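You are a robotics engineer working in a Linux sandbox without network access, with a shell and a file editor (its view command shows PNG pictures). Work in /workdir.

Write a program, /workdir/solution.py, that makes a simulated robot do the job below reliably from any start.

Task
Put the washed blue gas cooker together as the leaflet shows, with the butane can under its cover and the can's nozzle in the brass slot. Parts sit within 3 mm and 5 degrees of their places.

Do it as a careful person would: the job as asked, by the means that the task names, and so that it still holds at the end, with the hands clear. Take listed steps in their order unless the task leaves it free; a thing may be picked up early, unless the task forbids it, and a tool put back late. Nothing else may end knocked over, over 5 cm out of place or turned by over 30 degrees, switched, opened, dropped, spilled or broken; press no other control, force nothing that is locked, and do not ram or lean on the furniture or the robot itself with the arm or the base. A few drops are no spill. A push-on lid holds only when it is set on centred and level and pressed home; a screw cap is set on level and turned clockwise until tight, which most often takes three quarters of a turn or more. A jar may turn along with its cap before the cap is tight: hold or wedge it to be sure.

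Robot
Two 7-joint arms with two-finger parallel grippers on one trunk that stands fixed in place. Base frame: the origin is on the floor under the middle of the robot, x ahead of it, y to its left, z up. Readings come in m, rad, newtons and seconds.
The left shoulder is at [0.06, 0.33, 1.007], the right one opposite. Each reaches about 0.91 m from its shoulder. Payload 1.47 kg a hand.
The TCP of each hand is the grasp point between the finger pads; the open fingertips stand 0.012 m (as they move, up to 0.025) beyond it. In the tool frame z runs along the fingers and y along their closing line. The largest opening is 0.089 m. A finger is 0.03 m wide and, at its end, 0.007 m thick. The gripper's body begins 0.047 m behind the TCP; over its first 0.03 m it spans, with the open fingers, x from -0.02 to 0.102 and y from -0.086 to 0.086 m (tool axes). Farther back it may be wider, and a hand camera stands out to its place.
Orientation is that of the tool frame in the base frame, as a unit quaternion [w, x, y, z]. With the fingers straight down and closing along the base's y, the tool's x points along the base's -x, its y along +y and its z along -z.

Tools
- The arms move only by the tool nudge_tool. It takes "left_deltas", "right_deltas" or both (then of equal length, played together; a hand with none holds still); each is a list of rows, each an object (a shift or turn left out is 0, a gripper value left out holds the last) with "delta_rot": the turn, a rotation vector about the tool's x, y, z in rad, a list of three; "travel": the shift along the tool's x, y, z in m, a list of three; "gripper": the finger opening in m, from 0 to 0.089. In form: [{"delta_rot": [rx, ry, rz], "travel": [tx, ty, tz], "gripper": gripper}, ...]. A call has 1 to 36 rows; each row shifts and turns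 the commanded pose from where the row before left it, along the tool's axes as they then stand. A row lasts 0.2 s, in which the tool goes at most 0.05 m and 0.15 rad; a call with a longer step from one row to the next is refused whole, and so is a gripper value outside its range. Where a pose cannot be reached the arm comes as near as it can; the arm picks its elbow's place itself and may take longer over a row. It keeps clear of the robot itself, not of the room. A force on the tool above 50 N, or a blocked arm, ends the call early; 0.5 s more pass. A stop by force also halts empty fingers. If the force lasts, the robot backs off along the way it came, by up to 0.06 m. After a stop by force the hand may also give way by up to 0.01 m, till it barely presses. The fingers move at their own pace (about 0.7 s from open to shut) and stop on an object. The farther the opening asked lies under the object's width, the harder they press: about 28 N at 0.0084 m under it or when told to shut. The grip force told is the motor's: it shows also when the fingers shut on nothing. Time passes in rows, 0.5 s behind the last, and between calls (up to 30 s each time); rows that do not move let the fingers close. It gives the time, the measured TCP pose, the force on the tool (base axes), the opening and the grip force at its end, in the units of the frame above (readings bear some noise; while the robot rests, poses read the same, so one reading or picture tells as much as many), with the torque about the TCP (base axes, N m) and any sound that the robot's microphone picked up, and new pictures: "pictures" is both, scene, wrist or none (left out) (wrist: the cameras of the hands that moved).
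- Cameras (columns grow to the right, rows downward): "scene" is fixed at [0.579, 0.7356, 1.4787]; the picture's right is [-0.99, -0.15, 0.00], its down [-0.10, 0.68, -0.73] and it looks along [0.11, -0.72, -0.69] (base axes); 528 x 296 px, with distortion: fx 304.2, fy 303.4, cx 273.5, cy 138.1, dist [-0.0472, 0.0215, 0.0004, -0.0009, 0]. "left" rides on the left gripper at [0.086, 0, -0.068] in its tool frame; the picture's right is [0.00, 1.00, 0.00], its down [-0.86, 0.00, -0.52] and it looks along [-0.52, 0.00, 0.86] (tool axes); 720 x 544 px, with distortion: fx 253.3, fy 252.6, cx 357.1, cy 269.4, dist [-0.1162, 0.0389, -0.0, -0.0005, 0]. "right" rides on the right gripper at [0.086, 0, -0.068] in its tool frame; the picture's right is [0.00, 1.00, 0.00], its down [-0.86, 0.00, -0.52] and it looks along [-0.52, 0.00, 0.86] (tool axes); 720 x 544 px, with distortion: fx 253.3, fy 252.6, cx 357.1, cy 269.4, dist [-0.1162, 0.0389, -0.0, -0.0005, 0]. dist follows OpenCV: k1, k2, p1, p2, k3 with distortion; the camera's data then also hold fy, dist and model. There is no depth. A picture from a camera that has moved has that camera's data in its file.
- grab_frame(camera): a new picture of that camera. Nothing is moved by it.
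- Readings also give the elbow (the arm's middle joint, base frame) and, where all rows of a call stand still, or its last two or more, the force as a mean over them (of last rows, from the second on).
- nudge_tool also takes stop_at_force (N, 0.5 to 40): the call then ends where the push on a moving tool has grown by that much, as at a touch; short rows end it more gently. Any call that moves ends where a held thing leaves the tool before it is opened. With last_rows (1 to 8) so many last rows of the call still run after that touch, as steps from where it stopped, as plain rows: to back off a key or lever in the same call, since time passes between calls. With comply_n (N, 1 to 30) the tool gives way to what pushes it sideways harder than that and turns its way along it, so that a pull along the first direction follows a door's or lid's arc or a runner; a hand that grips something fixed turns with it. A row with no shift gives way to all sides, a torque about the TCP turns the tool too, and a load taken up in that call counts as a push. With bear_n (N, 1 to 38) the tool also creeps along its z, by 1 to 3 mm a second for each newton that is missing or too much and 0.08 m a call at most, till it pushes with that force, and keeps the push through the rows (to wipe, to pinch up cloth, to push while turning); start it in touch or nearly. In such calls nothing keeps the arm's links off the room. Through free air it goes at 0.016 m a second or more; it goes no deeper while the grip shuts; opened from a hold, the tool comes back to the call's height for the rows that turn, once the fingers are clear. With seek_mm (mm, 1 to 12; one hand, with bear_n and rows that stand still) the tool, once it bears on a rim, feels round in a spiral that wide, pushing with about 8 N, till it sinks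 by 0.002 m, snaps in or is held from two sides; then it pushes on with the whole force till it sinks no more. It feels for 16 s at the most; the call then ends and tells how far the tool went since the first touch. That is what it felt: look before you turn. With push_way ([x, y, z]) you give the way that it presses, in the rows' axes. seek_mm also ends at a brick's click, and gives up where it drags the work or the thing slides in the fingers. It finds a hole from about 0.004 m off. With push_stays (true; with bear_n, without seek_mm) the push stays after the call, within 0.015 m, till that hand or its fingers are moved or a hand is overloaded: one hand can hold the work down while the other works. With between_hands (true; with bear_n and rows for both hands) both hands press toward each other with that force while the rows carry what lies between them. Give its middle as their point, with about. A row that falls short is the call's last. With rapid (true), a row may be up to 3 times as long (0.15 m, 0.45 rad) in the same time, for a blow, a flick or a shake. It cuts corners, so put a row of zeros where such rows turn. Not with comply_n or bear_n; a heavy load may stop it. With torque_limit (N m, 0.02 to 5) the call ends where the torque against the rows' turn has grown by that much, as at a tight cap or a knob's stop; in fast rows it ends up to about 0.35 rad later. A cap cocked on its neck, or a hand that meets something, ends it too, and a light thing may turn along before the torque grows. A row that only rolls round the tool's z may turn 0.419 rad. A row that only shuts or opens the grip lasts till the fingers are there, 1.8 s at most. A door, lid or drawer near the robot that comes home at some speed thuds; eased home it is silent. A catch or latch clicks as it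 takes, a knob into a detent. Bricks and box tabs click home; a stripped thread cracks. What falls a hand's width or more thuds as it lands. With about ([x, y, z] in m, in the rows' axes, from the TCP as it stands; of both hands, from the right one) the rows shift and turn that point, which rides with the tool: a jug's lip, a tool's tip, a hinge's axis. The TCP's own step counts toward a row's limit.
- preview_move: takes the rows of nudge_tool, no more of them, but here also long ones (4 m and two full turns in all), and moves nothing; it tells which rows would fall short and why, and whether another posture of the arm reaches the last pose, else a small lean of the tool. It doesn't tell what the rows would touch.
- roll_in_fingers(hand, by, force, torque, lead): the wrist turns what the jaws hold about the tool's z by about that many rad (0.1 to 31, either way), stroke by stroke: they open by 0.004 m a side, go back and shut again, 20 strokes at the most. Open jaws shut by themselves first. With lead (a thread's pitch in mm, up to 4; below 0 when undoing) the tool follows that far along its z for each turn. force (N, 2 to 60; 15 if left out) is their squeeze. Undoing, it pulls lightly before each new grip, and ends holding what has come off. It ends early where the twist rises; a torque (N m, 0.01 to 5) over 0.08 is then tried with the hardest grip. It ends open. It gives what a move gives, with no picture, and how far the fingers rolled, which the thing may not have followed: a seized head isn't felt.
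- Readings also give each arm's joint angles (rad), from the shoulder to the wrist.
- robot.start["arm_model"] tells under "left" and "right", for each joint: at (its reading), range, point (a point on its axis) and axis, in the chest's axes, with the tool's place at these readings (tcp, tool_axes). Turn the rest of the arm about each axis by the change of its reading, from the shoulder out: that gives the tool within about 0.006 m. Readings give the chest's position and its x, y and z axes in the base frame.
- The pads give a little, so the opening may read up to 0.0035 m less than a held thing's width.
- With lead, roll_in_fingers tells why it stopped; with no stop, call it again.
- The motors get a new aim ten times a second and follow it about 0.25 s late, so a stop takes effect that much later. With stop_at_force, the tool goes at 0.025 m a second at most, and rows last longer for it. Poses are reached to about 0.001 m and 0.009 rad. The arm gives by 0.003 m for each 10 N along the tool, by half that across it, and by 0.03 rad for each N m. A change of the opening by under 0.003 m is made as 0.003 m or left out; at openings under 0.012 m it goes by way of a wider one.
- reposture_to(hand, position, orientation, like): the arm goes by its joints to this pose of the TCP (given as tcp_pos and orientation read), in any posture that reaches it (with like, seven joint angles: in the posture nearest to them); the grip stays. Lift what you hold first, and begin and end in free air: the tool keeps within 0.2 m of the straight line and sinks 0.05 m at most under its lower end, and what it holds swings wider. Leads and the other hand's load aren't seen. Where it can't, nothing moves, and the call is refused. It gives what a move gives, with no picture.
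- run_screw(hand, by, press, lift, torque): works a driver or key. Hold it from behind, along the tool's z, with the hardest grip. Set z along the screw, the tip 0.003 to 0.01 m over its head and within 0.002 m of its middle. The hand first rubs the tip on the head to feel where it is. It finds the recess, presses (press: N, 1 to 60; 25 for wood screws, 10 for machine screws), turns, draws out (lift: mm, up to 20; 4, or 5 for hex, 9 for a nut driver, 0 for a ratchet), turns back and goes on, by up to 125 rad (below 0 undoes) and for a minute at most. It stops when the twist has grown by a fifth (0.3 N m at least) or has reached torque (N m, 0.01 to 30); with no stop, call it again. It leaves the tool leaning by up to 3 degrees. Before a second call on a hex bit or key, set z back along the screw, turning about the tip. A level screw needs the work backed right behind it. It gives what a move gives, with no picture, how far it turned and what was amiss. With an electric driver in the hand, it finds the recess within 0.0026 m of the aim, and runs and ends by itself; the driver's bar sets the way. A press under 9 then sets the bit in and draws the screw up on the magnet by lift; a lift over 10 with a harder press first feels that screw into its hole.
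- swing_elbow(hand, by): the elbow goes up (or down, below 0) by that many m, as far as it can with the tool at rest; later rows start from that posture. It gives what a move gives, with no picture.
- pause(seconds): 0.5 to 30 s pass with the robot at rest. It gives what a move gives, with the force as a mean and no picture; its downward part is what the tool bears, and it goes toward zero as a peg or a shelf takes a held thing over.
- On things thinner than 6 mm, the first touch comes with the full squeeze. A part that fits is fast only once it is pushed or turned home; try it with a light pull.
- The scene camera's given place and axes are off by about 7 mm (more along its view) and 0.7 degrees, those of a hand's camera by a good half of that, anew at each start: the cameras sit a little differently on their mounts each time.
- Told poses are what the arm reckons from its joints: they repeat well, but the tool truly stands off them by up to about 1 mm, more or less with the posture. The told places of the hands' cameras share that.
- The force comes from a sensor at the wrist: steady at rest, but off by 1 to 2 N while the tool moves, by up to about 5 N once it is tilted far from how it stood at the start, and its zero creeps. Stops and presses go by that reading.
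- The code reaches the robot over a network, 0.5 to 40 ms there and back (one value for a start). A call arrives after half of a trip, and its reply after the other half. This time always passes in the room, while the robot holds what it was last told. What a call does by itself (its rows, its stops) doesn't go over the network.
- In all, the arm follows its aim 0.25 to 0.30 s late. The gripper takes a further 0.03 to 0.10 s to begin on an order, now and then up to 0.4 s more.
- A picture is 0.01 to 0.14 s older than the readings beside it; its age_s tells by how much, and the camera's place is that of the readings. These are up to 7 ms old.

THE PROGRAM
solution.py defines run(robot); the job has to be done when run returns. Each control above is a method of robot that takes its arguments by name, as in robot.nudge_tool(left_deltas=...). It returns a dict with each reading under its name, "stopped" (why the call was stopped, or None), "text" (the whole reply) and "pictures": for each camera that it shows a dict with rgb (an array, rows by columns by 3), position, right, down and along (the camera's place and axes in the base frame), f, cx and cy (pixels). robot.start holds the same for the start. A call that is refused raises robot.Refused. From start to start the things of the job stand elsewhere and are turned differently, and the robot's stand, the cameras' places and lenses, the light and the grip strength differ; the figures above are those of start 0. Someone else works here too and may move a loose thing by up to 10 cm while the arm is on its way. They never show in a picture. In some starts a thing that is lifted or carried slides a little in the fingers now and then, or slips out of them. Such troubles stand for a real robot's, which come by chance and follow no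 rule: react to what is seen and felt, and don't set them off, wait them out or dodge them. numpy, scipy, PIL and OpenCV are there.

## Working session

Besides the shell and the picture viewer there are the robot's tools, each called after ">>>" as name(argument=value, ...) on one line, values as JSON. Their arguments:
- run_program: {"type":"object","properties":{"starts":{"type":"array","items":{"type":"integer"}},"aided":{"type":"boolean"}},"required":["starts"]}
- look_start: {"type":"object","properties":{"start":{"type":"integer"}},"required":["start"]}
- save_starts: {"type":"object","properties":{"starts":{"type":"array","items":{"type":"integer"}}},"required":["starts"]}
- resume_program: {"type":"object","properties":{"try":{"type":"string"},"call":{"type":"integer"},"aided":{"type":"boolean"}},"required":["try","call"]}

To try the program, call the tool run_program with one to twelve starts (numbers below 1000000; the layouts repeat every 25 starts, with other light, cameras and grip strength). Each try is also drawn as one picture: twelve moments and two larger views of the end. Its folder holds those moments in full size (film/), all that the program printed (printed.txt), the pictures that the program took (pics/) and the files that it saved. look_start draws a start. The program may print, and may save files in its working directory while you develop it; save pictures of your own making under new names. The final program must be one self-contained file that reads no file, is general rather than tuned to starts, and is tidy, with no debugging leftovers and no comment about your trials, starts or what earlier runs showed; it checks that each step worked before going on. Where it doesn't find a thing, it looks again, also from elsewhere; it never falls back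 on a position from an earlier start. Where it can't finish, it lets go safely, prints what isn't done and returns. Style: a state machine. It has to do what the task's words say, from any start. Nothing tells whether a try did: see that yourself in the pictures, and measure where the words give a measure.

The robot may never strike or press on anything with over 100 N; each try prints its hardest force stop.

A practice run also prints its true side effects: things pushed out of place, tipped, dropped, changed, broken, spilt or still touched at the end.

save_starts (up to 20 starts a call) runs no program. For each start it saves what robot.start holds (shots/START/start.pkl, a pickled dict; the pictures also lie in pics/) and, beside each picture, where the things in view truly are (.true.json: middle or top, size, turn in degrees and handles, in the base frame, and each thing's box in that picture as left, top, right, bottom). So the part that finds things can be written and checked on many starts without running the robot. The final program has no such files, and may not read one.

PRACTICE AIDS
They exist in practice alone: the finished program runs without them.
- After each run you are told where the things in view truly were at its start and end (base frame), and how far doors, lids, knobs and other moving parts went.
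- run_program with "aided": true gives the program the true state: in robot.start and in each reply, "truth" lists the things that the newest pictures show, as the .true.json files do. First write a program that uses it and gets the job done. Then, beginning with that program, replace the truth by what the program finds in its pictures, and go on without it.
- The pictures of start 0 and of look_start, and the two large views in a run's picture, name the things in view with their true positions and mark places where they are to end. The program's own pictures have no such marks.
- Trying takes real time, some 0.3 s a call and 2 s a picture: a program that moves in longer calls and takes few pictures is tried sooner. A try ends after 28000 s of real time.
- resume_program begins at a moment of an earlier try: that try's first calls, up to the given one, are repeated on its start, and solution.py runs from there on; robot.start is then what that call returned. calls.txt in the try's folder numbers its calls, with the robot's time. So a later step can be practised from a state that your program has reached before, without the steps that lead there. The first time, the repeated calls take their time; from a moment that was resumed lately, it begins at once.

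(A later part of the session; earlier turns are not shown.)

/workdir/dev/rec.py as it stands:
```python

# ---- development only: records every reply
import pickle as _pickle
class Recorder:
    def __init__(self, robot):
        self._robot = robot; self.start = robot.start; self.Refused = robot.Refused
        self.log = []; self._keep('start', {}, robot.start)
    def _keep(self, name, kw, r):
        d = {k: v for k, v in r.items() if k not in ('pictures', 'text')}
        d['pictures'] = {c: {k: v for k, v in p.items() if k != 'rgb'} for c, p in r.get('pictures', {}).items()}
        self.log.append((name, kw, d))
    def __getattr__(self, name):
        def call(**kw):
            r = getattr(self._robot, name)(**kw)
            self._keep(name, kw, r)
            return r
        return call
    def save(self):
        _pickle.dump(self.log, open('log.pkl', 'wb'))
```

```bash
cd /workdir; wc -l src/*; cat src/a_geom.py src/b_kin.py src/c_shapes.py
```

```text
   108 src/a_geom.py
    88 src/b_kin.py
   175 src/c_shapes.py
   184 src/d_models.py
   245 src/e_fit.py
   270 src/f_find.py
   372 src/g_plan.py
    93 src/h_arm.py
   490 src/i_job.py
  2025 total
"""Assembles the blue gas cooker as its leaflet shows.

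The hand cameras find each part by fitting an edge model of it to their pictures.  A planner picks a hand
and a grasp that suit both the place where the part lies and its seat on the cooker.  A state machine
takes the parts through look, grasp, carry, align, seat, release and check, in the leaflet's order.
All lengths are in metres, angles in radians, and poses are 4 x 4 matrices in the base frame.
"""
import collections
import copy
import enum
import functools
import itertools
import math
import traceback

import cv2
import numpy as np
from scipy import ndimage
from scipy.spatial.transform import Rotation

# ---------------------------------------------------------------------------------------------- geometry

X, Y, Z = np.eye(3)
MM = 0.001
DEG = math.pi / 180


def unit(v):
    v = np.asarray(v, float)
    return v / np.maximum(np.linalg.norm(v, axis=-1, keepdims=True), 1e-12)


def rot(vector):
    """The rotation matrix of a rotation vector."""
    return Rotation.from_rotvec(vector).as_matrix()


def rotvec(matrix):
    return Rotation.from_matrix(matrix).as_rotvec()


def pose(position=(0, 0, 0), rotation=None):
    T = np.eye(4)
    T[:3, 3] = position
    if rotation is not None:
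        T[:3, :3] = rotation
    return T


def inverse(T):
    return pose(-T[:3, :3].T @ T[:3, 3], T[:3, :3].T)


def apply(T, points):
    return np.asarray(points) @ T[:3, :3].T + T[:3, 3]


def shifted(T, shift):
    """The pose moved by a shift given in the base frame."""
    return pose(T[:3, 3] + shift, T[:3, :3])


def turn_z(angle):
    return pose(rotation=rot(Z * angle))


def swing(a, b):
    """The rotation vector of the least turn that takes direction a to direction b."""
    axis = np.cross(a, b)
    if np.linalg.norm(axis) < 1e-9:
        axis = np.cross(a, X if abs(a[0]) < 0.9 else Y)
    return unit(axis) * angle_between(a, b)


def angle_between(a, b):
    return math.atan2(np.linalg.norm(np.cross(a, b)), np.dot(a, b))


def wrap(angle, period=2 * math.pi):
    return (angle + period / 2) % period - period / 2


def heading(T):
    return math.atan2(T[1, 0], T[0, 0])


def gap(A, B):
    """The distance and the angle between two poses."""
    return np.linalg.norm(A[:3, 3] - B[:3, 3]), np.linalg.norm(rotvec(A[:3, :3].T @ B[:3, :3]))


def nudged(T, step):
    """The pose after a small shift and a small turn about its own origin, both along the base's axes."""
    return pose(T[:3, 3] + step[:3], rot(step[3:]) @ T[:3, :3])


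def offset_from(T, reference):
    return np.r_[T[:3, 3] - reference[:3, 3], rotvec(T[:3, :3] @ reference[:3, :3].T)]


def line(start, end, step):
    """Evenly spaced poses from start (left out) to end."""
    change = offset_from(end, start)
    count = math.ceil(max(1, np.linalg.norm(change[:3]) / step, np.linalg.norm(change[3:]) / min(0.14, 8 * step)))
    return [nudged(start, change * k / count) for k in range(1, count + 1)]


FINGERS_DOWN = np.diag([-1.0, 1.0, -1.0])

# -------------------------------------------------------------------------------------------- kinematics


class Chain:
    """One arm's joints, with forward and inverse kinematics for many poses at a time."""

    def __init__(self, start, hand):
        model = start["arm_model"][hand]
        chest = pose(start["chest position"], np.array(start["chest axes"]).T)
        self.zero = np.array(model["at"])
        self.low, self.high = np.array(model["range"]).T
        self.axes = unit(np.array(model["axis"]) @ chest[:3, :3].T)
        self.points = apply(chest, model["point"])
        self.tool = pose(apply(chest, model["tcp"]), told_pose(start, hand)[:3, :3])
        self.shoulder = self.points[0]
        self.skews = np.array([np.cross(np.eye(3), a) for a in self.axes])

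    def forward(self, q):
        """Tool rotations and positions, and each joint's axis and point, for rows of joint angles."""
        R, t = np.tile(np.eye(3), (len(q), 1, 1)), np.zeros((len(q), 3))
        axes, points = [], []
        for j, K in enumerate(self.skews):
            axes.append(R @ self.axes[j])
            points.append(R @ self.points[j] + t)
            d = (q[:, j] - self.zero[j])[:, None, None]
            R = R @ (np.eye(3) + np.sin(d) * K + (1 - np.cos(d)) * (K @ K))
            t = points[-1] - R @ self.points[j]
        return R @ self.tool[:3, :3], R @ self.tool[:3, 3] + t, np.stack(axes, 1), np.stack(points, 1)

    def solve(self, targets, seeds, rounds=40, settle=0.25):
        """Damped least squares from the seeds; the spare joint settles toward an upright elbow."""
        targets = np.asarray(targets)
        q = np.array(np.broadcast_to(seeds, (len(targets), 7)), float)
        low, high = self.low + 0.04, self.high - 0.04
        high[3] = 2.75
        for k in range(rounds + 1):
            R, p, axes, points = self.forward(q)
            error = np.hstack([targets[:, :3, 3] - p, 0.2 * rotvec(targets[:, :3, :3] @ R.transpose(0, 2, 1))])
            if k == rounds:
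                break
            J = np.concatenate([np.cross(axes, p[:, None] - points), 0.2 * axes], 2).transpose(0, 2, 1)
            damping = 1e-5 + 0.05 * (error ** 2).sum(1)[:, None, None]
            Jinv = np.linalg.solve(J @ J.transpose(0, 2, 1) + damping * np.eye(6), J).transpose(0, 2, 1)
            wish = 3 * (np.maximum(low + 0.3 - q, 0) - np.maximum(q - high + 0.3, 0))
            wish[:, 2] -= 0.7 * q[:, 2]
            wish *= settle if k < rounds - 5 else 0
            step = wish + (Jinv @ (error[:, :, None] - J @ wish[:, :, None]))[:, :, 0]
            step /= np.maximum(1, np.abs(step).max(1, keepdims=True) / 0.4)
            q = np.clip(q + step, low, high)
        return q, np.linalg.norm(error, axis=1) < 0.5 * MM

    def strain(self, q):
        """How awkward postures are: near a joint's end, stretched out, or with a low elbow or wrist."""
        points = self.forward(q)[3]
        room = np.minimum(q - self.low, self.high - q)
        return (np.maximum(0.35 - room, 0).sum(1) * 4 + np.maximum(1.1 - q[:, 3], 0) ** 2 * 12
                + np.maximum(q[:, 3] - 2.55, 0) * 4 + np.maximum(0.25 - np.abs(q[:, 5]), 0) * 2
                + np.maximum(self.shoulder[2] + 0.05 - points[:, 3, 2], 0) * 10 + 0.1 * np.abs(q[:, 2]))

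    def postures(self, targets):
        """The least strained posture for each pose, and its strain (infinite where out of reach)."""
        targets = np.asarray(targets)
        way = targets[:, :3, 3] - self.shoulder
        seeds = np.tile([0.0, 0.3, 0.0, 1.6, 0.0, 1.3, 0.0], (len(targets), 1))
        straight = self.forward(seeds[:1])[1][0] - self.shoulder
        seeds[:, 0] = wrap(np.arctan2(way[:, 1], way[:, 0]) - math.atan2(straight[1], straight[0])) * self.axes[0, 2]
        R, _, axes, _ = self.forward(seeds)
        local = R.transpose(0, 2, 1) @ targets[:, :3, :3]
        roll = np.arctan2(local[:, 1, 0] - local[:, 0, 1], local[:, 0, 0] + local[:, 1, 1])
        seeds[:, 6] = roll * np.sign((axes[:, 6] * R[:, :, 2]).sum(1))
        other = seeds.copy()
        other[:, 6] -= np.sign(seeds[:, 6]) * 2 * math.pi
        near_end = np.abs(seeds[:, 6]) > 2.2
        q, ok = self.solve(targets, np.clip(seeds, self.low, self.high))
        strain = np.where(ok, self.strain(q), np.inf)
        if near_end.any():
            q2, ok2 = self.solve(targets[near_end], np.clip(other[near_end], self.low, self.high))
            strain2 = np.where(ok2, self.strain(q2), np.inf)
            better = strain2 < strain[near_end]
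            index = np.flatnonzero(near_end)[better]
            q[index], strain[index] = q2[better], strain2[better]
        return q, strain


def told_pose(reply, hand):
    w, x, y, z = reply[hand + "_orientation"]
    return pose(reply[hand + "_tcp_pos"], Rotation.from_quat([x, y, z, w]).as_matrix())

# ------------------------------------------------------------------------------------------------ shapes
# A shape gives the distance of points from its surface, and samples along its edges.  A sample is one row:
# a point on the core of a rounded edge, the edge's direction, the normals of its two faces, its radius,
# its colour, and whether it shows also where both faces are seen.  Shapes are written down in millimetres.

ANY, BLUE, BRASS, BLACK, SILVER, GREEN, YELLOW = range(7)
POINT, ALONG, FACE_A, FACE_B, RADIUS, COLOUR, CREASE = slice(0, 3), slice(3, 6), slice(6, 9), slice(9, 12), 12, 13, 14


def samples(points, along, face_a, face_b, radius, colour, crease):
    rows = np.empty((len(points), 15))
    rows[:, POINT], rows[:, ALONG], rows[:, FACE_A], rows[:, FACE_B] = points, along, face_a, face_b
    rows[:, RADIUS:] = radius, colour, crease
    return rows


def spread(start, end, pitch):
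    count = max(1, int(round(np.linalg.norm(np.subtract(end, start)) / pitch)))
    return start + np.subtract(end, start) * ((np.arange(count) + 0.5) / count)[:, None]


class Box:
    """A box with rounded edges.  It shows no edges when its pitch is None."""

    def __init__(self, xs, ys, zs, colour=ANY, radius=0.0, pitch=None, crease=False, frame=None):
        low, high = np.array([xs, ys, zs], float).T * MM
        self.frame = (np.eye(4) if frame is None else frame) @ pose((low + high) / 2)
        self.half, self.radius, self.colour = np.abs(high - low) / 2, radius * MM, colour
        self.corners = apply(self.frame, np.array(list(itertools.product((-1, 1), repeat=3))) * self.half)
        rows = [np.empty((0, 15))]
        core, R = self.half - self.radius, self.frame[:3, :3]
        for k, sa, sb in itertools.product(range(3) if pitch else (), (-1, 1), (-1, 1)):
            a, b = np.eye(3)[(k + 1) % 3] * sa, np.eye(3)[(k + 2) % 3] * sb
            reach = np.eye(3)[k] * max(core[k] - MM, 0)
            points = apply(self.frame, spread(core * (a + b) - reach, core * (a + b) + reach, pitch * MM))
            rows.append(samples(points, R[:, k], R @ a, R @ b, self.radius, colour, crease))
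        self.edges = np.vstack(rows)

    def distance(self, points):
        q = np.abs((points - self.frame[:3, 3]) @ self.frame[:3, :3]) - self.half + self.radius
        outside = np.maximum(q, 0)
        return np.sqrt(np.einsum("ij,ij->i", outside, outside)) + np.minimum(q.max(1), 0) - self.radius


class Lathe:
    """A solid of revolution about z.  Its profile runs anticlockwise through (r, z[, radius[, crease]])."""

    CELL = 0.5 * MM

    def __init__(self, profile, colour, pitch=3.0, centre=(0, 0)):
        table = np.array([(*row, 0, 0)[:4] for row in profile], float) * [MM, MM, MM, 1]
        self.outline, self.colour, self.centre = table[:, :2], colour, np.array([*centre, 0.0]) * MM
        sides = np.roll(self.outline, -1, 0) - self.outline
        normals = unit(sides[:, ::-1] * [1, -1])
        rows = []
        for (r, z, radius, crease), before, after, side in zip(table, np.roll(normals, 1, 0), normals, sides):
            convex = before[0] * after[1] - before[1] * after[0] > 1e-6
            if r > 0 and (convex or crease):
                core = np.array([r, z]) - radius * (before + after) / (1 + before @ after)
                count = int(np.clip(2 * math.pi * r / (pitch * MM), 12, 120))
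                a = (np.arange(count) + 0.5) * 2 * math.pi / count
                out = np.c_[np.cos(a), np.sin(a), 0 * a]
                rows.append(samples(self.centre + out * core[0] + Z * core[1], np.cross(Z, out),
                                    out * before[0] + Z * before[1], out * after[0] + Z * after[1],
                                    radius, colour, crease))
            if after[0] > 0.999 and side[1] > 4 * MM:
                points = self.centre + spread(Z * (z + MM), Z * (z + side[1] - MM), pitch * MM)
                rows += [samples(points, Z * sign, 0, 0, r, colour, 0) for sign in (-1, 1)]
        self.edges = np.vstack(rows)
        r, low, high = self.outline[:, 0].max(), self.outline[:, 1].min(), self.outline[:, 1].max()
        self.corners = self.centre + np.array(list(itertools.product((-r, r), (-r, r), (low, high))))
        self.origin = np.array([0, low - 0.02])
        self.table = None

    def tabulate(self):
        outline = self.outline
        if outline[:, 0].min() <= 0:
            outline = np.where(outline <= [0, -np.inf], [-1, 0] + outline * [0, 1], outline)
        contour = (outline / MM).astype(np.float32)
        rs, zs = (np.arange(a, b + 0.02, self.CELL) / MM for a, b in zip(self.origin, self.outline.max(0)))
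        return np.array([[-cv2.pointPolygonTest(contour, (r, z), True) * MM for z in zs] for r in rs])

    def distance(self, points):
        if self.table is None:
            self.table = self.tabulate()
        p = points - self.centre
        cell = (np.stack([np.hypot(p[:, 0], p[:, 1]), p[:, 2]]) - self.origin[:, None]) / self.CELL
        inside = np.clip(cell, 0, np.array(self.table.shape)[:, None] - 1)
        near = ndimage.map_coordinates(self.table, inside, order=1)
        beyond = np.hypot(*(cell - inside)) * self.CELL
        return np.where(beyond > 0, np.hypot(near, beyond), near)


class Placed:
    """A solid moved to another pose."""

    def __init__(self, solid, T):
        self.solid, self.back, self.corners, self.edges = solid, inverse(T), apply(T, solid.corners), solid.edges.copy()
        self.edges[:, POINT] = apply(T, solid.edges[:, POINT])
        for direction in (ALONG, FACE_A, FACE_B):
            self.edges[:, direction] = solid.edges[:, direction] @ T[:3, :3].T

    def distance(self, points):
        return self.solid.distance(apply(self.back, points))


class Shape:
    """Boxes and lathes joined into one rigid thing.  Its skin is a cloud of points on its edges and round sides."""

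    def __init__(self, solids):
        self.solids = solids
        corners = np.vstack([s.corners for s in solids])
        self.low, self.high = corners.min(0), corners.max(0)
        self.middle, self.reach = (self.low + self.high) / 2, np.linalg.norm(self.high - self.low) / 2
        edges = []
        for solid in solids:
            rows = solid.edges
            surface = rows[:, POINT] + unit(rows[:, FACE_A] + rows[:, FACE_B]) * rows[:, RADIUS, None]
            for other in solids:
                if other is not solid and len(rows):
                    free = other.distance(surface) > 0.3 * MM
                    rows, surface = rows[free], surface[free]
            edges.append(rows)
        self.edges = rows = np.vstack(edges)
        outward = unit(rows[:, FACE_A] + rows[:, FACE_B])
        rims, rods = outward.any(1), rows[~outward.any(1)][::6]
        spokes = unit(np.cross(rods[:, ALONG], (0.6, 0.7, 0.1))) * rods[:, RADIUS, None]
        round_sides = [rods[:, POINT] + spokes * math.cos(a) + np.cross(rods[:, ALONG], spokes) * math.sin(a)
                       for a in np.arange(12) * 30 * DEG]
        self.skin = np.vstack([(rows[:, POINT] + outward * rows[:, RADIUS, None])[rims], *round_sides])

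    def distance(self, points):
        return np.min([solid.distance(points) for solid in self.solids], 0)

    def hides(self, points, eye):
        """Which points the shape hides from the eye; all in the shape's own frame."""
        ray = eye - points
        length = np.linalg.norm(ray, axis=1)
        ray /= length[:, None]
        hidden = np.zeros(len(points), bool)
        inverse_ray = 1 / np.where(np.abs(ray) < 1e-9, 1e-9, ray)
        for solid in self.solids:
            ends = (np.array([solid.corners.min(0), solid.corners.max(0)])[:, None] - points) * inverse_ray
            t, leave = np.maximum(ends.min(0).max(1), 1.5 * MM), np.minimum(ends.max(0).min(1), length)
            live = np.flatnonzero((t < leave) & ~hidden)
            for _ in range(30):
                if not len(live):
                    break
                d = solid.distance(points[live] + ray[live] * t[live, None])
                hidden[live[d < -0.15 * MM]] = True
                t[live] += np.maximum(d, 0.9 * MM)
                live = live[~hidden[live] & (t[live] < leave[live])]
        return hidden


def visible_edges(rows, eye):
    """The samples that show from the eye: their rows, surface points, outward normals, and which are outlines."""
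    along = rows[:, ALONG]
    sight = eye - rows[:, POINT]
    sight -= along * (sight * along).sum(1, keepdims=True)
    span = np.linalg.norm(sight, axis=1)
    sight /= span[:, None]
    radius = rows[:, RADIUS]
    lean = np.minimum(radius / span, 0.99)
    a, b = ((rows[:, face] * sight).sum(1) - lean for face in (FACE_A, FACE_B))
    middle = rows[:, FACE_A] + rows[:, FACE_B]
    rod = ~middle.any(1)
    out = np.cross(along, sight)
    out *= np.where(rod | ((out * middle).sum(1) >= 0), 1, -1)[:, None]
    outline = rod | (a * b < 0)
    crease = ~outline & (a > 0) & (rows[:, CREASE] > 0)
    normal = np.where(outline[:, None], out * np.sqrt(1 - lean ** 2)[:, None] + sight * lean[:, None], unit(middle))
    keep = outline | crease
    return rows[keep], (rows[:, POINT] + normal * radius[:, None])[keep], out[keep], outline[keep]
```

```bash
cd /workdir; cat src/d_models.py; cat dev/var1.py; cat dev/build.sh
```

```text
# ---------------------------------------------------------------------------------------------- the hand

WIDE_OPEN = 0.0889
FINGER_TIP, PAD_HALF = 11.3 * MM, 15 * MM
NOMINAL_MOUNT = pose([0.0866, 0, -0.068], np.array([[0, 1, 0], [-0.8557, 0, -0.5175], [-0.5175, 0, 0.8557]]).T)


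def finger_reach(opening):
    """How much farther the fingers stand out than when wide open: they swing on links."""
    return math.sqrt(0.055 ** 2 - (0.035465 - (WIDE_OPEN - opening) / 2) ** 2) - 0.042039


@functools.lru_cache(maxsize=64)
def hand_shape(opening):
    """The hand as its own camera sees it."""
    w, out = opening / 2 / MM, finger_reach(opening) / MM
    solids = [Box((-27, 27), (-54, 54), (-150, -46), radius=6)]
    for s in (-1, 1):
        solids += [Box((-15.1, 15.1), (s * (w + 0.1), s * (w + 7.8)), (out - 27, out + 11.1), BLACK, 1.2, 1.5),
                   Box((-9.7, 9.7), (s * (w + 3), s * (w + 12.9)), (out - 36, out - 1.1), BLACK, 0.8, 3),
                   Box((-17, 17), (s * (w + 1), s * (w + 20)), (out - 50, out - 26)),
                   Box((-10, 10), (s * (w + 10), s * (w + 42)), (out - 70, out - 33)),
                   Box((-17, 17), (s * min(12, w + 2), s * (w + 20)), (-70, out - 40))]
    return Shape(solids)


def whole_hand(opening):
    """The hand with its camera and wrist, for the other hand to keep off."""
    return Shape(hand_shape(opening).solids + [Box((-65, 105), (-25, 25), (-125, -60)), Box((-48, 48), (-48, 48), (-290, -120))])


def balls(xs, ys, zs, radius):
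    return np.array([(*p, radius) for p in itertools.product(xs, ys, zs)], float) * MM


@functools.lru_cache(maxsize=64)
def hand_balls(opening):
    """Balls (x, y, z, radius) that fill the hand with its camera and wrist."""
    w, out = opening / 2 / MM, finger_reach(opening) / MM
    knuckle_y, knuckle_z = np.interp(w, (0, 28, 44.5), (46, 69, 78)), np.interp(w, (0, 28, 44.5), (-48, -55, -69))
    rows = [balls((-13, 13), np.linspace(-40, 40, 7), (-59,), 12),
            balls((-14, 14), (-34, 0, 34), (-80, -105, -130), 21), balls((0,), (0,), (-160, -200, -240), 48),
            balls((-50,), (-12, 12), (-92, -110), 13), balls((55, 72), (0,), (-100,), 12),
            balls((78,), (-9, 9), (-78,), 8), balls((90,), (-9, 9), (-68, -88), 8), balls((98,), (-9, 9), (-77,), 8)]
    for s in (-1, 1):
        rows += [balls(np.linspace(-14, 14, 8), (s * (w + 1), s * (w + 6.5)), out + np.array([10.5, 6, 0, -8, -17, -25]), 1),
                 balls((-6.5, 0, 6.5), (s * (w + 10),), out + np.array([-2, -8, -15, -22]), 2.8),
                 balls((-9, 0, 9), (s * (w + 11),), (out - 33,), 7.5), balls((0,), (s * (w + 25),), (out - 47,), 9),
                 balls((0,), (s * knuckle_y,), (knuckle_z,), 9)]
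    return np.vstack(rows)


class Grip:
    """A way to hold a part: the tool's pose in the part's frame, and the finger openings that go with it.

    The pads close along the y axis of base, on a band that stands along its z axis.  The tool leans about the
    closing line, camera up for a positive lean, and the pads' lowest corner is at the height low."""

    def __init__(self, base, width, low, lean, wide, loose, cost=0.0):
        self.width, self.wide, self.loose = width * MM, wide * MM, loose * MM
        self.cost = cost + (lean / 50) ** 2
        R = rot(Y * lean * DEG) @ FINGERS_DOWN
        side = 1 if lean >= 0 else -1
        corner = np.array([side * PAD_HALF * (1 - abs(lean) / 45), 0, low * MM])
        tip = corner + side * PAD_HALF * R[:, 0]
        self.tool = base @ pose(tip - (FINGER_TIP + finger_reach(self.width)) * R[:, 2], R)


# ------------------------------------------------------------------------------- the cooker and its parts
# The body's frame lies under the middle of its box: x points to the can's bay, -y to the front with the knob.
# A part's frame lies under its middle as it stands upright.

POST_X, DECK, BAY_X, BAY_FLOOR = -42.3, 66.2, 87.8, 26.7


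def at(x=0.0, y=0.0, z=0.0, turn=0.0):
    return pose(np.array([x, y, z]) * MM, rot(Z * turn * DEG))


class Thing:
    """Something to find in pictures.  Its colour shows in a blob of some radius round a point of it."""

    def __init__(self, name, shape, colour, blob_at, blob_radius, symmetry):
        self.name, self.shape, self.colour = name, shape, colour
        self.blob_at, self.blob_radius = np.array(blob_at) * MM, blob_radius * MM
        self.round = symmetry is None
        self.period = 2 * math.pi / (symmetry or 24)
        self.turns = np.array([turn_z(k * self.period) for k in range(symmetry or 24)])


class Part(Thing):
    """A loose part.  It first meets the cooker at entry over its seat, stands a push of that many newtons on the
    way in, and may be let go from caught downward.  Its back grips take it when it lies on its back."""

    def __init__(self, *look, seat, entry, caught, push, grips, back_grips=()):
        super().__init__(*look)
        self.seat, self.entry, self.caught, self.push = seat, entry * MM, caught * MM, push
        self.grips, self.back_grips = ([grip for grip in some if self.fits(grip)] for some in (grips, back_grips))

    def fits(self, grip):
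        spheres = hand_balls(grip.wide)
        return (self.shape.distance(apply(grip.tool, spheres[:, :3])) - spheres[:, 3]).min() > MM


def body_shape():
    solids = [Box((-129.7, 45.8), (-94.6, 94.6), (5.6, DECK), BLUE, 3.7, 6),
              Box((-125, 129.7), (-94.6, 94.6), (5.6, BAY_FLOOR), BLUE, 3.7, 6),
              Lathe([(7.6, 60), (12, 60), (12, 80.5), (9.5, 83), (7.6, 83, 0, 1)], SILVER, 2.5, (POST_X, 0)),
              Box((BAY_X - 10, BAY_X + 10), (-78.8, -62.4), (18, 53.2), ANY, 0.5, 3),
              Box((BAY_X - 34.2, BAY_X + 34.2), (65.3, 78.5), (18, 67.1), SILVER, 3, 4),
              Box((0, 32), (-114, -94), (18, 52))]
    for s in (-1, 1):
        solids.append(Box((BAY_X + s * 4.6, BAY_X + s * 34), (-78.8, -62.4), (18, 70.7), ANY, 3, 4))
        solids += [Box((x - 5, x + 5), (s * 70, s * 80), (0, 8), BLACK, 0, 12) for x in (-110, 110)]
        solids += [Box((BAY_X + s * 28, BAY_X + s * 32), (y - 3, y + 3), (18, 50), BLACK, 0, 4) for y in (-30.2, 44.9)]
    return Shape(solids)


def support_shape():
    solids = [Lathe([(61.7, 0), (65, 0), (65, 12.6, 0.5), (61.7, 12.6, 0.5)], BLACK, 4)]
    for k in range(4):
        frame = at(turn=45 + 90 * k)
        solids += [Box((54.5, 62.8), (-2.3, 2.3), (0, 44.5), BLACK, 0.7, 4, frame=frame),
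                   Box((33.4, 77.6), (-2.2, 2.2), (42.5, 57), BLACK, 0.7, 4, frame=frame)]
    return Shape(solids)


def overturned(height):
    return pose(Z * height * MM, rot(X * math.pi))


def disc_grips(width, low, base=np.eye(4)):
    return [Grip(base, width, low, lean, wide, width + 14, cost)
            for lean in (-15, 0, 15, 30, 45, 60) for wide, cost in ((width + 26, 0), (width + 12, 0.5))]


BOARD_THICKNESS = 12 * MM
BOARD = Thing("board", Shape([Box((-160, 160), (-440, 440), (-12, 0), YELLOW, 0.5, 12)]), YELLOW, (0, 0, 0), 150, 2)
BODY = Part("cooker body", body_shape(), BLUE, (POST_X, 0, 60), 90, 1, seat=at(), entry=0, caught=0, push=0,
            grips=[Grip(at(POST_X, turn=turn), 24, DECK + 6, lean, 60, 50)
                   for turn in range(0, 360, 15) for lean in (0, 20, 40)])
FEET = np.array([(x, y, 0) for x in (-110, 110) for y in (-75, 75)]) * MM
LYING = pose(rotation=np.array([Z, -Y, X]).T)

PAN = Part("drip pan", Shape([Lathe([(12.7, 0), (69.8, 0, 1), (70.8, 16, 0.8), (68, 16, 0.8), (66.9, 3.1, 0, 1),
                                     (12.7, 3.1)], SILVER, 4)]), SILVER, (0, 0, 6), 70, None,
           seat=at(POST_X, 0, DECK), entry=17, caught=10, push=4,
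           grips=[Grip(at(y=s * 68.2), 4, 5, lean, 26, 18) for s in (-1, 1) for lean in (0, 15, 30)])
CUP = Part("silver cup", Shape([Lathe([(12.2, 0), (17.7, 0, 0.5), (17.7, 13.4), (26, 13.4, 0.5), (26, 24, 1, 1),
                                       (19.8, 24, 1, 1), (19.8, 16.9), (12.2, 16.9, 0, 1)], SILVER, 2.5)]),
           SILVER, (0, 0, 14), 26, None,
           seat=at(POST_X, 0, DECK + 3), entry=14, caught=8, push=7,
           grips=disc_grips(52, 6), back_grips=disc_grips(52, 3, overturned(24)))
RING = Part("brass ring", Shape([Lathe([(14.1, 0), (18.7, 0, 0.5), (18.7, 6.4), (27, 6.4, 0.3), (27, 17, 1.2),
                                        (14.1, 17, 1, 1)], BRASS, 2.5)]), BRASS, (0, 0, 12), 27, None,
            seat=at(POST_X, 0, DECK + 3 + 17.6), entry=6.5, caught=3.5, push=3.5,
            grips=disc_grips(54, 3.5), back_grips=disc_grips(54, 3, overturned(17)))
CAP = Part("black cap", Shape([Lathe([(0, 0), (12.5, 0), (12.5, 7.2), (28, 7.2), (28, 11.7), (25.7, 14), (0, 14)],
                                     BLACK, 2.5)]), BLACK, (0, 0, 11), 28, None,
           seat=at(POST_X, 0, DECK + 3 + 17.6 + 9.8), entry=7.2, caught=4.2, push=3.5,
           grips=disc_grips(56, 3.5), back_grips=disc_grips(56, 2.3, overturned(14)))
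SUPPORT = Part("pan support", support_shape(), BLACK, (0, 0, 10), 70, 4,
               seat=at(POST_X, 0, DECK + 3), entry=13, caught=7, push=4,
               grips=[Grip(at(turn=45) @ at(x=54, turn=turn), 4.5, 36, lean, 30, 22)
                      for turn in (0, 180) for lean in (-15, 0, 15, 30, 45, 60)],
               back_grips=[Grip(overturned(57) @ at(x=63.3, turn=turn), 3.3, 43, lean, 28, 22)
                           for turn in (90, 270) for lean in (0, 30, 60)])
CAN = Part("butane can", Shape([Lathe([(0, 0), (28, 0, 2), (28, 36.4, 0, 1), (28, 99.7, 0, 1), (28, 104), (23.9, 113.8),
                                       (15.1, 119.5), (16.1, 119.5), (16.1, 124.4, 0.5, 1), (2.7, 124.4), (2.7, 137),
                                       (0, 137)], ANY, 3)]), GREEN, (0, 0, 68), 28, None,
           seat=at(BAY_X, 63.7, 57.5, -90) @ LYING, entry=40, caught=6, push=5,
           grips=[Grip(at(z=z) @ LYING @ at(turn=turn), 56, -11, lean, 86, 58, abs(z - 62) / 20)
                  for z in (62, 72) for turn in (0, 180) for lean in range(-60, 61, 15)])
COVER = Part("can cover", Shape([Box((-37.8, 37.8), (-81.8, 81.8), (0, 68), BLUE, 0.3, 5, True),
                                 Box((-6.7, 6.7), (-24.8, 24.8), (64, 84), BLACK, 2.9, 3)]), BLUE, (0, 0, 62), 38, 2,
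             seat=at(BAY_X, 0, BAY_FLOOR), entry=60, caught=8, push=3.5,
             grips=[Grip(at(turn=turn), width, 70, lean, width + 30, width + 16, cost)
                    for turn, width, cost in ((90, 13.4, 0), (0, 49.6, 1.2)) for lean in range(-45, 61, 15)])
PARTS = (PAN, CUP, RING, CAP, SUPPORT, CAN, COVER)

# The table under the board, and the room behind the board where the leaflet leans; both in the board's frame.
TABLE = Shape([Box((-230, 800), (-900, 900), (-80, -12))])
LEAFLET = Shape([Box((0, 60), (-340, 340), (0, 335), frame=at(180, 0, -12) @ pose(rotation=rot(Y * 35 * DEG)))])
RING.shape=Shape([Lathe([(14.1, 0), (18.7, 0, 0.5), (18.7, 6.4), (27, 6.4, 0.3), (27, 15.7), (25.7,17,0,1), (15.3,17,0,1),(14.1, 15.8)], BRASS, 2.5)])
CAP.shape=Shape([Lathe([(0, 0), (12.5, 0), (12.5, 7.2), (28, 7.2), (28, 11.7), (25.7, 14,0,1), (0, 14)], BLACK, 2.5)])
#!/bin/bash
cd /workdir; if [ "$1" = final ]; then cat src/*.py > solution.py; else cat src/*.py dev/rec.py dev/hook.py $1 > solution.py; fi; python -c "import solution"
```

```bash
cd /workdir; cat src/e_fit.py
```

```text
# ------------------------------------------------------------------------------------------ edge fitting


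def ramp(value, low, high):
    return np.clip((value - low) / (high - low), 0, 1)


def told_camera(picture):
    u, _, v = np.linalg.svd(np.array([picture["right"], picture["down"], picture["along"]]).T)
    return pose(picture["position"], u @ v)


class View:
    """One picture of a hand camera, with its colour classes.  Its screens are the hand and what that holds."""

    def __init__(self, picture, opening, lens):
        self.lens, self.hand = lens, hand_shape(round(opening, 4))
        self.tool = told_camera(picture) @ inverse(NOMINAL_MOUNT)
        self.screens = {self.hand: self.tool}
        self.focal = np.array([picture["f"], picture.get("fy", picture["f"])])
        self.centre = np.array([picture["cx"], picture["cy"]])
        self.dist = np.array(picture.get("dist", np.zeros(5)), float)
        self.size = np.array(picture["rgb"].shape[1::-1])
        self.image = cv2.GaussianBlur(np.asarray(picture["rgb"], np.float32), (0, 0), 0.7)
        self.classes = self.classify()
        self.grains = {}

    def classify(self):
        """How well each pixel suits each colour class, after evening out the picture's colour cast."""
        image = cv2.GaussianBlur(self.image, (0, 0), 0.7) + 4
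        few = image[::4, ::4].reshape(-1, 3)
        white = np.ones(3)
        for limit in (0.3, 0.16, 0.1):
            even = few / white
            grey = few[(np.ptp(even, axis=1) < limit * even.max(1)) & (few.min(1) > 70) & (few.max(1) < 245)]
            if len(grey) > 200:
                white = np.median(grey / grey.mean(1, keepdims=True), 0)
        r, g, b = np.moveaxis(image / white.astype(np.float32), 2, 0)
        top, least = np.maximum(np.maximum(r, g), b), np.minimum(np.minimum(r, g), b)
        light = top / np.percentile(few.max(1), 85)
        warm, tint = (r - b) / (r + b), 1 - least / top
        classes = np.ones((7, *r.shape), np.float32)
        classes[BLUE] = ramp(-warm, 0.1, 0.2) * ramp(b / g, 1.0, 1.1) * ramp(b - r, 8, 16)
        classes[BRASS] = ramp(warm, 0.36, 0.5) * ramp(r / g, 1.08, 1.2)
        classes[BLACK] = ramp(-light, -0.85, -0.25) * ramp(least - top, -34, -18)
        classes[SILVER] = ramp(-tint, -0.3, -0.18) * ramp(light, 0.25, 0.4)
        classes[GREEN] = ramp(g / r, 1.2, 1.4) * ramp(g / b, 1.1, 1.25) * ramp(g - r, 10, 20)
        classes[YELLOW] = ramp(warm, 0.03, 0.1) * (1 - classes[BRASS]) * ramp(g / b, 1.05, 1.15) * ramp(light, 0.25, 0.4)
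        return classes

    def grain(self, blur):
        """The picture's edge directions, as doubled angles so that they can be blurred."""
        if not self.grains:
            dx, dy = (cv2.Sobel(self.image, cv2.CV_32F, *order, scale=1 / 8) for order in ((1, 0), (0, 1)))
            xx, yy, xy = (dx * dx).sum(2), (dy * dy).sum(2), (dx * dy).sum(2)
            energy = xx + yy + 1e-6
            contrast = np.maximum(np.sqrt(energy) / (self.image.max(2) + 60) - 0.008, 0)
            self.grains[0] = np.dstack([xx - yy, 2 * xy]) * (contrast / (contrast + 0.03) / energy)[..., None]
        if blur not in self.grains:
            self.grains[blur] = cv2.GaussianBlur(self.grains[0], (0, 0), blur)
        return self.grains[blur]

    def unmasked(self):
        """One where the picture shows the room, nought where it shows a screen."""
        grid = np.stack(np.meshgrid(*(np.arange(3.5, n, 8) for n in self.size)), -1)
        matrix = np.array([[self.focal[0], 0, self.centre[0]], [0, self.focal[1], self.centre[1]], [0, 0, 1]])
        rays = cv2.undistortPoints(grid.reshape(-1, 1, 2), matrix, self.dist)[:, 0]
        points = apply(self.camera, 0.25 * unit(np.c_[rays, np.ones(len(rays))]))
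        hidden = np.any([shape.hides(apply(inverse(T), points), apply(inverse(T), self.camera[:3, 3]))
                         for shape, T in self.screens.items()], 0).reshape(grid.shape[:2])
        return cv2.resize(1 - cv2.dilate(hidden.astype(np.float32), np.ones((2, 2))), tuple(map(int, self.size)))

    def add_screen(self, shape, T):
        self.screens[shape] = T
        self.__dict__.pop("unmasked", None)

    def shows(self, pixels):
        return self.read(self.unmasked, pixels) * self.within(pixels, 2)

    def evidence(self, shape, T, shifts, blur, rough=False):
        """For each shift of the shape: how much of its outline lies on like edges, and how much of it is in view.
        A rough answer also counts edges that the shape itself hides."""
        eye = apply(inverse(T), self.camera[:3, 3])
        rows, points, out, outline = visible_edges(shape.edges, eye)
        few = np.arange(0, len(rows), 1 + len(rows) // (120 if rough else 240))
        if not rough:
            few = few[~shape.hides(points[few] + out[few] * outline[few, None] * 0.4 * MM, eye)]
        if not len(few):
            return np.zeros((2, len(shifts)))
        M = inverse(self.camera) @ T
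        local = apply(M, points[few])
        u, v = unit(self.pixels(local + rows[few, ALONG] @ M[:3, :3].T * 0.2 * MM) - self.pixels(local)).T
        pixels = self.pixels((local + (shifts @ self.camera[:3, :3])[:, None]).astype(np.float32))
        weight = np.where(outline[few], 1, 0.5) * (self.within(pixels) if shape is self.hand else self.shows(pixels))
        match = (self.read(self.grain(blur), pixels) * np.c_[v * v - u * u, -2 * u * v]).sum(2)
        return np.array([(match * weight).sum(1), weight.sum(1)])

    @property
    def camera(self):
        return self.tool @ self.lens.mount

    def pixels(self, local):
        """Where points given in the camera's frame show."""
        depth = np.maximum(local[..., 2], 1e-3)
        x, y = np.clip(local[..., 0] / depth, -3, 3), np.clip(local[..., 1] / depth, -3, 3)
        k1, k2, p1, p2, k3 = self.dist.tolist()
        r2 = x * x + y * y
        scale = 1 + r2 * (k1 + r2 * (k2 + r2 * k3))
        bent = np.stack([x * scale + 2 * p1 * x * y + p2 * (r2 + 2 * x * x),
                         y * scale + p1 * (r2 + 2 * y * y) + 2 * p2 * x * y], -1)
        return bent * self.focal.astype(x.dtype) + self.centre.astype(x.dtype)

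    def project(self, points):
        return self.pixels(apply(inverse(self.camera), points))

    def scale(self, point):
        """Pixels to the metre at a point."""
        return self.focal[0] / np.linalg.norm(point - self.camera[:3, 3])

    def within(self, pixels, border=6):
        return ((pixels > border) & (pixels < self.size - border)).all(-1)

    @staticmethod
    def read(image, pixels):
        flat = pixels.reshape(-1, pixels.shape[-2], 2).astype(np.float32)
        values = [cv2.remap(image, flat[k:k + 30000], None, cv2.INTER_LINEAR, borderMode=cv2.BORDER_REPLICATE)
                  for k in range(0, len(flat), 30000)]
        return np.concatenate(values).reshape(*pixels.shape[:-1], *image.shape[2:])


class Lens:
    """Where a hand's camera truly sits on the tool."""

    def __init__(self):
        self.mount = NOMINAL_MOUNT.copy()


class Trace:
    """The visible edge samples of one shape in one view, and the picture's edges nearest to them."""

    STEP = 0.5

    def __init__(self, view, shape, T, others=()):
        self.view = view
        eye = view.camera[:3, 3]
        rows, points, out, outline = visible_edges(shape.edges, apply(inverse(T), eye))
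        world = apply(T, points)
        keep = view.within(view.project(world))
        probe = world + out @ T[:3, :3].T * np.where(outline, 0.4 * MM, 0)[:, None]
        for other, place in {**dict(others), **view.screens, shape: T}.items():
            back, live = inverse(place), np.flatnonzero(keep)
            keep[live[other.hides(apply(back, probe[live]), apply(back, eye))]] = False
        self.points, self.out, self.along = points[keep], out[keep], rows[keep, ALONG]
        self.outline, self.colour = outline[keep], rows[keep, COLOUR].astype(int)

    def place(self, T):
        """The samples in the camera's frame, their pixels, and the outward normals in the picture."""
        view = self.view
        M = inverse(view.camera) @ T
        local = apply(M, self.points)
        pixels = view.pixels(local)
        along = unit(view.pixels(local + self.along @ M[:3, :3].T * 0.2 * MM) - pixels)
        normals = along[:, ::-1] * [1, -1]
        outward = view.pixels(local + self.out @ M[:3, :3].T * 0.2 * MM) - pixels
        return local, pixels, normals * np.where((normals * outward).sum(1) < 0, -1, 1)[:, None]

    def search(self, T, span):
        """Looks across each sample, up to span pixels far, for an edge with the right colour inside it."""
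        view = self.view
        _, pixels, normals = self.place(T)
        offsets = np.arange(-span - 1, span + 1.01, self.STEP)
        line = pixels[:, None] + normals[:, None] * offsets[:, None]
        along = normals[:, None, ::-1] * [1, -1]
        profile = sum(view.read(view.image, line + along * k) for k in (-1.5, 0, 1.5)) / 3
        slope = np.linalg.norm(profile[:, 2:] - profile[:, :-2], axis=2) / (profile[:, 1:-1].max(2) + 60)
        suits = np.ones_like(slope)
        for colour in set(self.colour[self.outline]) - {ANY, SILVER}:
            mine = self.outline & (self.colour == colour)
            inside = view.read(view.classes[colour], line[mine, 1:-1] - normals[mine, None] * 1.8)
            glare = ramp(view.read(view.image, line[mine, 1:-1] - normals[mine, None] * 1.8).max(2), 215, 245)
            suits[mine] = 0.25 + 0.75 * np.maximum(inside, glare * (colour == BRASS))
        before, here, after = slope[:, :-2], slope[:, 1:-1], slope[:, 2:]
        merit = np.where((here >= before) & (here > after), np.sqrt(here) * suits[:, 1:-1], 0)
        merit *= np.exp(-0.5 * (offsets[2:-2] / (0.6 * span)) ** 2)
        rows, best = np.arange(len(pixels)), merit.argmax(1)
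        a, b, c = before[rows, best], here[rows, best], after[rows, best]
        offset = offsets[2:-2][best] + self.STEP * np.clip(0.5 * (a - c) / np.minimum(a - 2 * b + c, -1e-9), -1, 1)
        self.strength = ramp(b, 0.015, 0.07) * suits[:, 1:-1][rows, best] * (merit[rows, best] > 0)
        self.targets, self.normals, self.offset = pixels + normals * offset[:, None], normals, offset

    def equations(self, T, scale):
        """Weights and misses in pixels, and their slopes for moving the shape and for moving the camera."""
        view = self.view
        camera = view.camera
        local = apply(inverse(camera) @ T, self.points)
        pixels = view.pixels(local)
        miss = ((pixels - self.targets) * self.normals).sum(1)
        slope = np.stack([((view.pixels(local + e * 1e-5) - pixels) * self.normals).sum(1) for e in np.eye(3)], 1) / 1e-5
        weight = self.strength * np.where(self.outline, 1, 0.5) / (1 + (miss / scale) ** 2) ** 2
        world = slope @ camera[:3, :3].T
        by_shape = np.hstack([world, np.cross(self.points @ T[:3, :3].T, world)])
        return weight, miss, by_shape, -np.hstack([slope, np.cross(local, slope)])

    def agreement(self):
        """The weighted count of samples that lie on an edge of the picture, and the count of all."""
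        weight = np.where(self.outline, 1, 0.5)
        return (weight * ramp(self.strength, 0.1, 0.6) * ramp(-np.abs(self.offset), -1.5, -0.7)).sum(), weight.sum()


class Fit:
    """A pose found in pictures, the share of the model's edges that bear it out, and how many were in view."""

    def __init__(self, T, score, seen):
        self.pose, self.score, self.seen = T, score, seen
        self.merit = score * seen / (seen + 25)

    @property
    def sure(self):
        return self.merit > 0.35


def fit_pose(shape, T, views, others=(), spans=(8, 5, 3, 2, 2), slack=(0.02, 0.02, 0.02, 0.3, 0.3, 0.3), axes=None):
    """Moves a shape till its edges lie on those in the views.  slack says how far it may stray along the axes."""
    first = T
    turn = np.kron(np.eye(2), np.eye(3) if axes is None else axes)
    prior = turn @ np.diag(1 / np.square(slack)) @ turn.T
    traces = []
    for k, span in enumerate(spans):
        if k % 2 == 0:
            traces = [t for t in (Trace(view, shape, T, others) for view in views) if len(t.points) > 5]
        for trace in traces:
            trace.search(T, span)
        for _ in range(3):
            A, b = prior.copy(), prior @ offset_from(T, first)
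            for trace in traces:
                weight, miss, J, _ = trace.equations(T, max(0.5 * span, 0.8))
                A += J.T @ (J * weight[:, None])
                b += J.T @ (weight * miss)
            T = nudged(T, -np.linalg.solve(A, b))
    for trace in traces:
        trace.search(T, 2)
    good, seen = np.sum([(0, 0)] + [trace.agreement() for trace in traces], 0)
    return Fit(T, good / max(seen, 1), seen)
```

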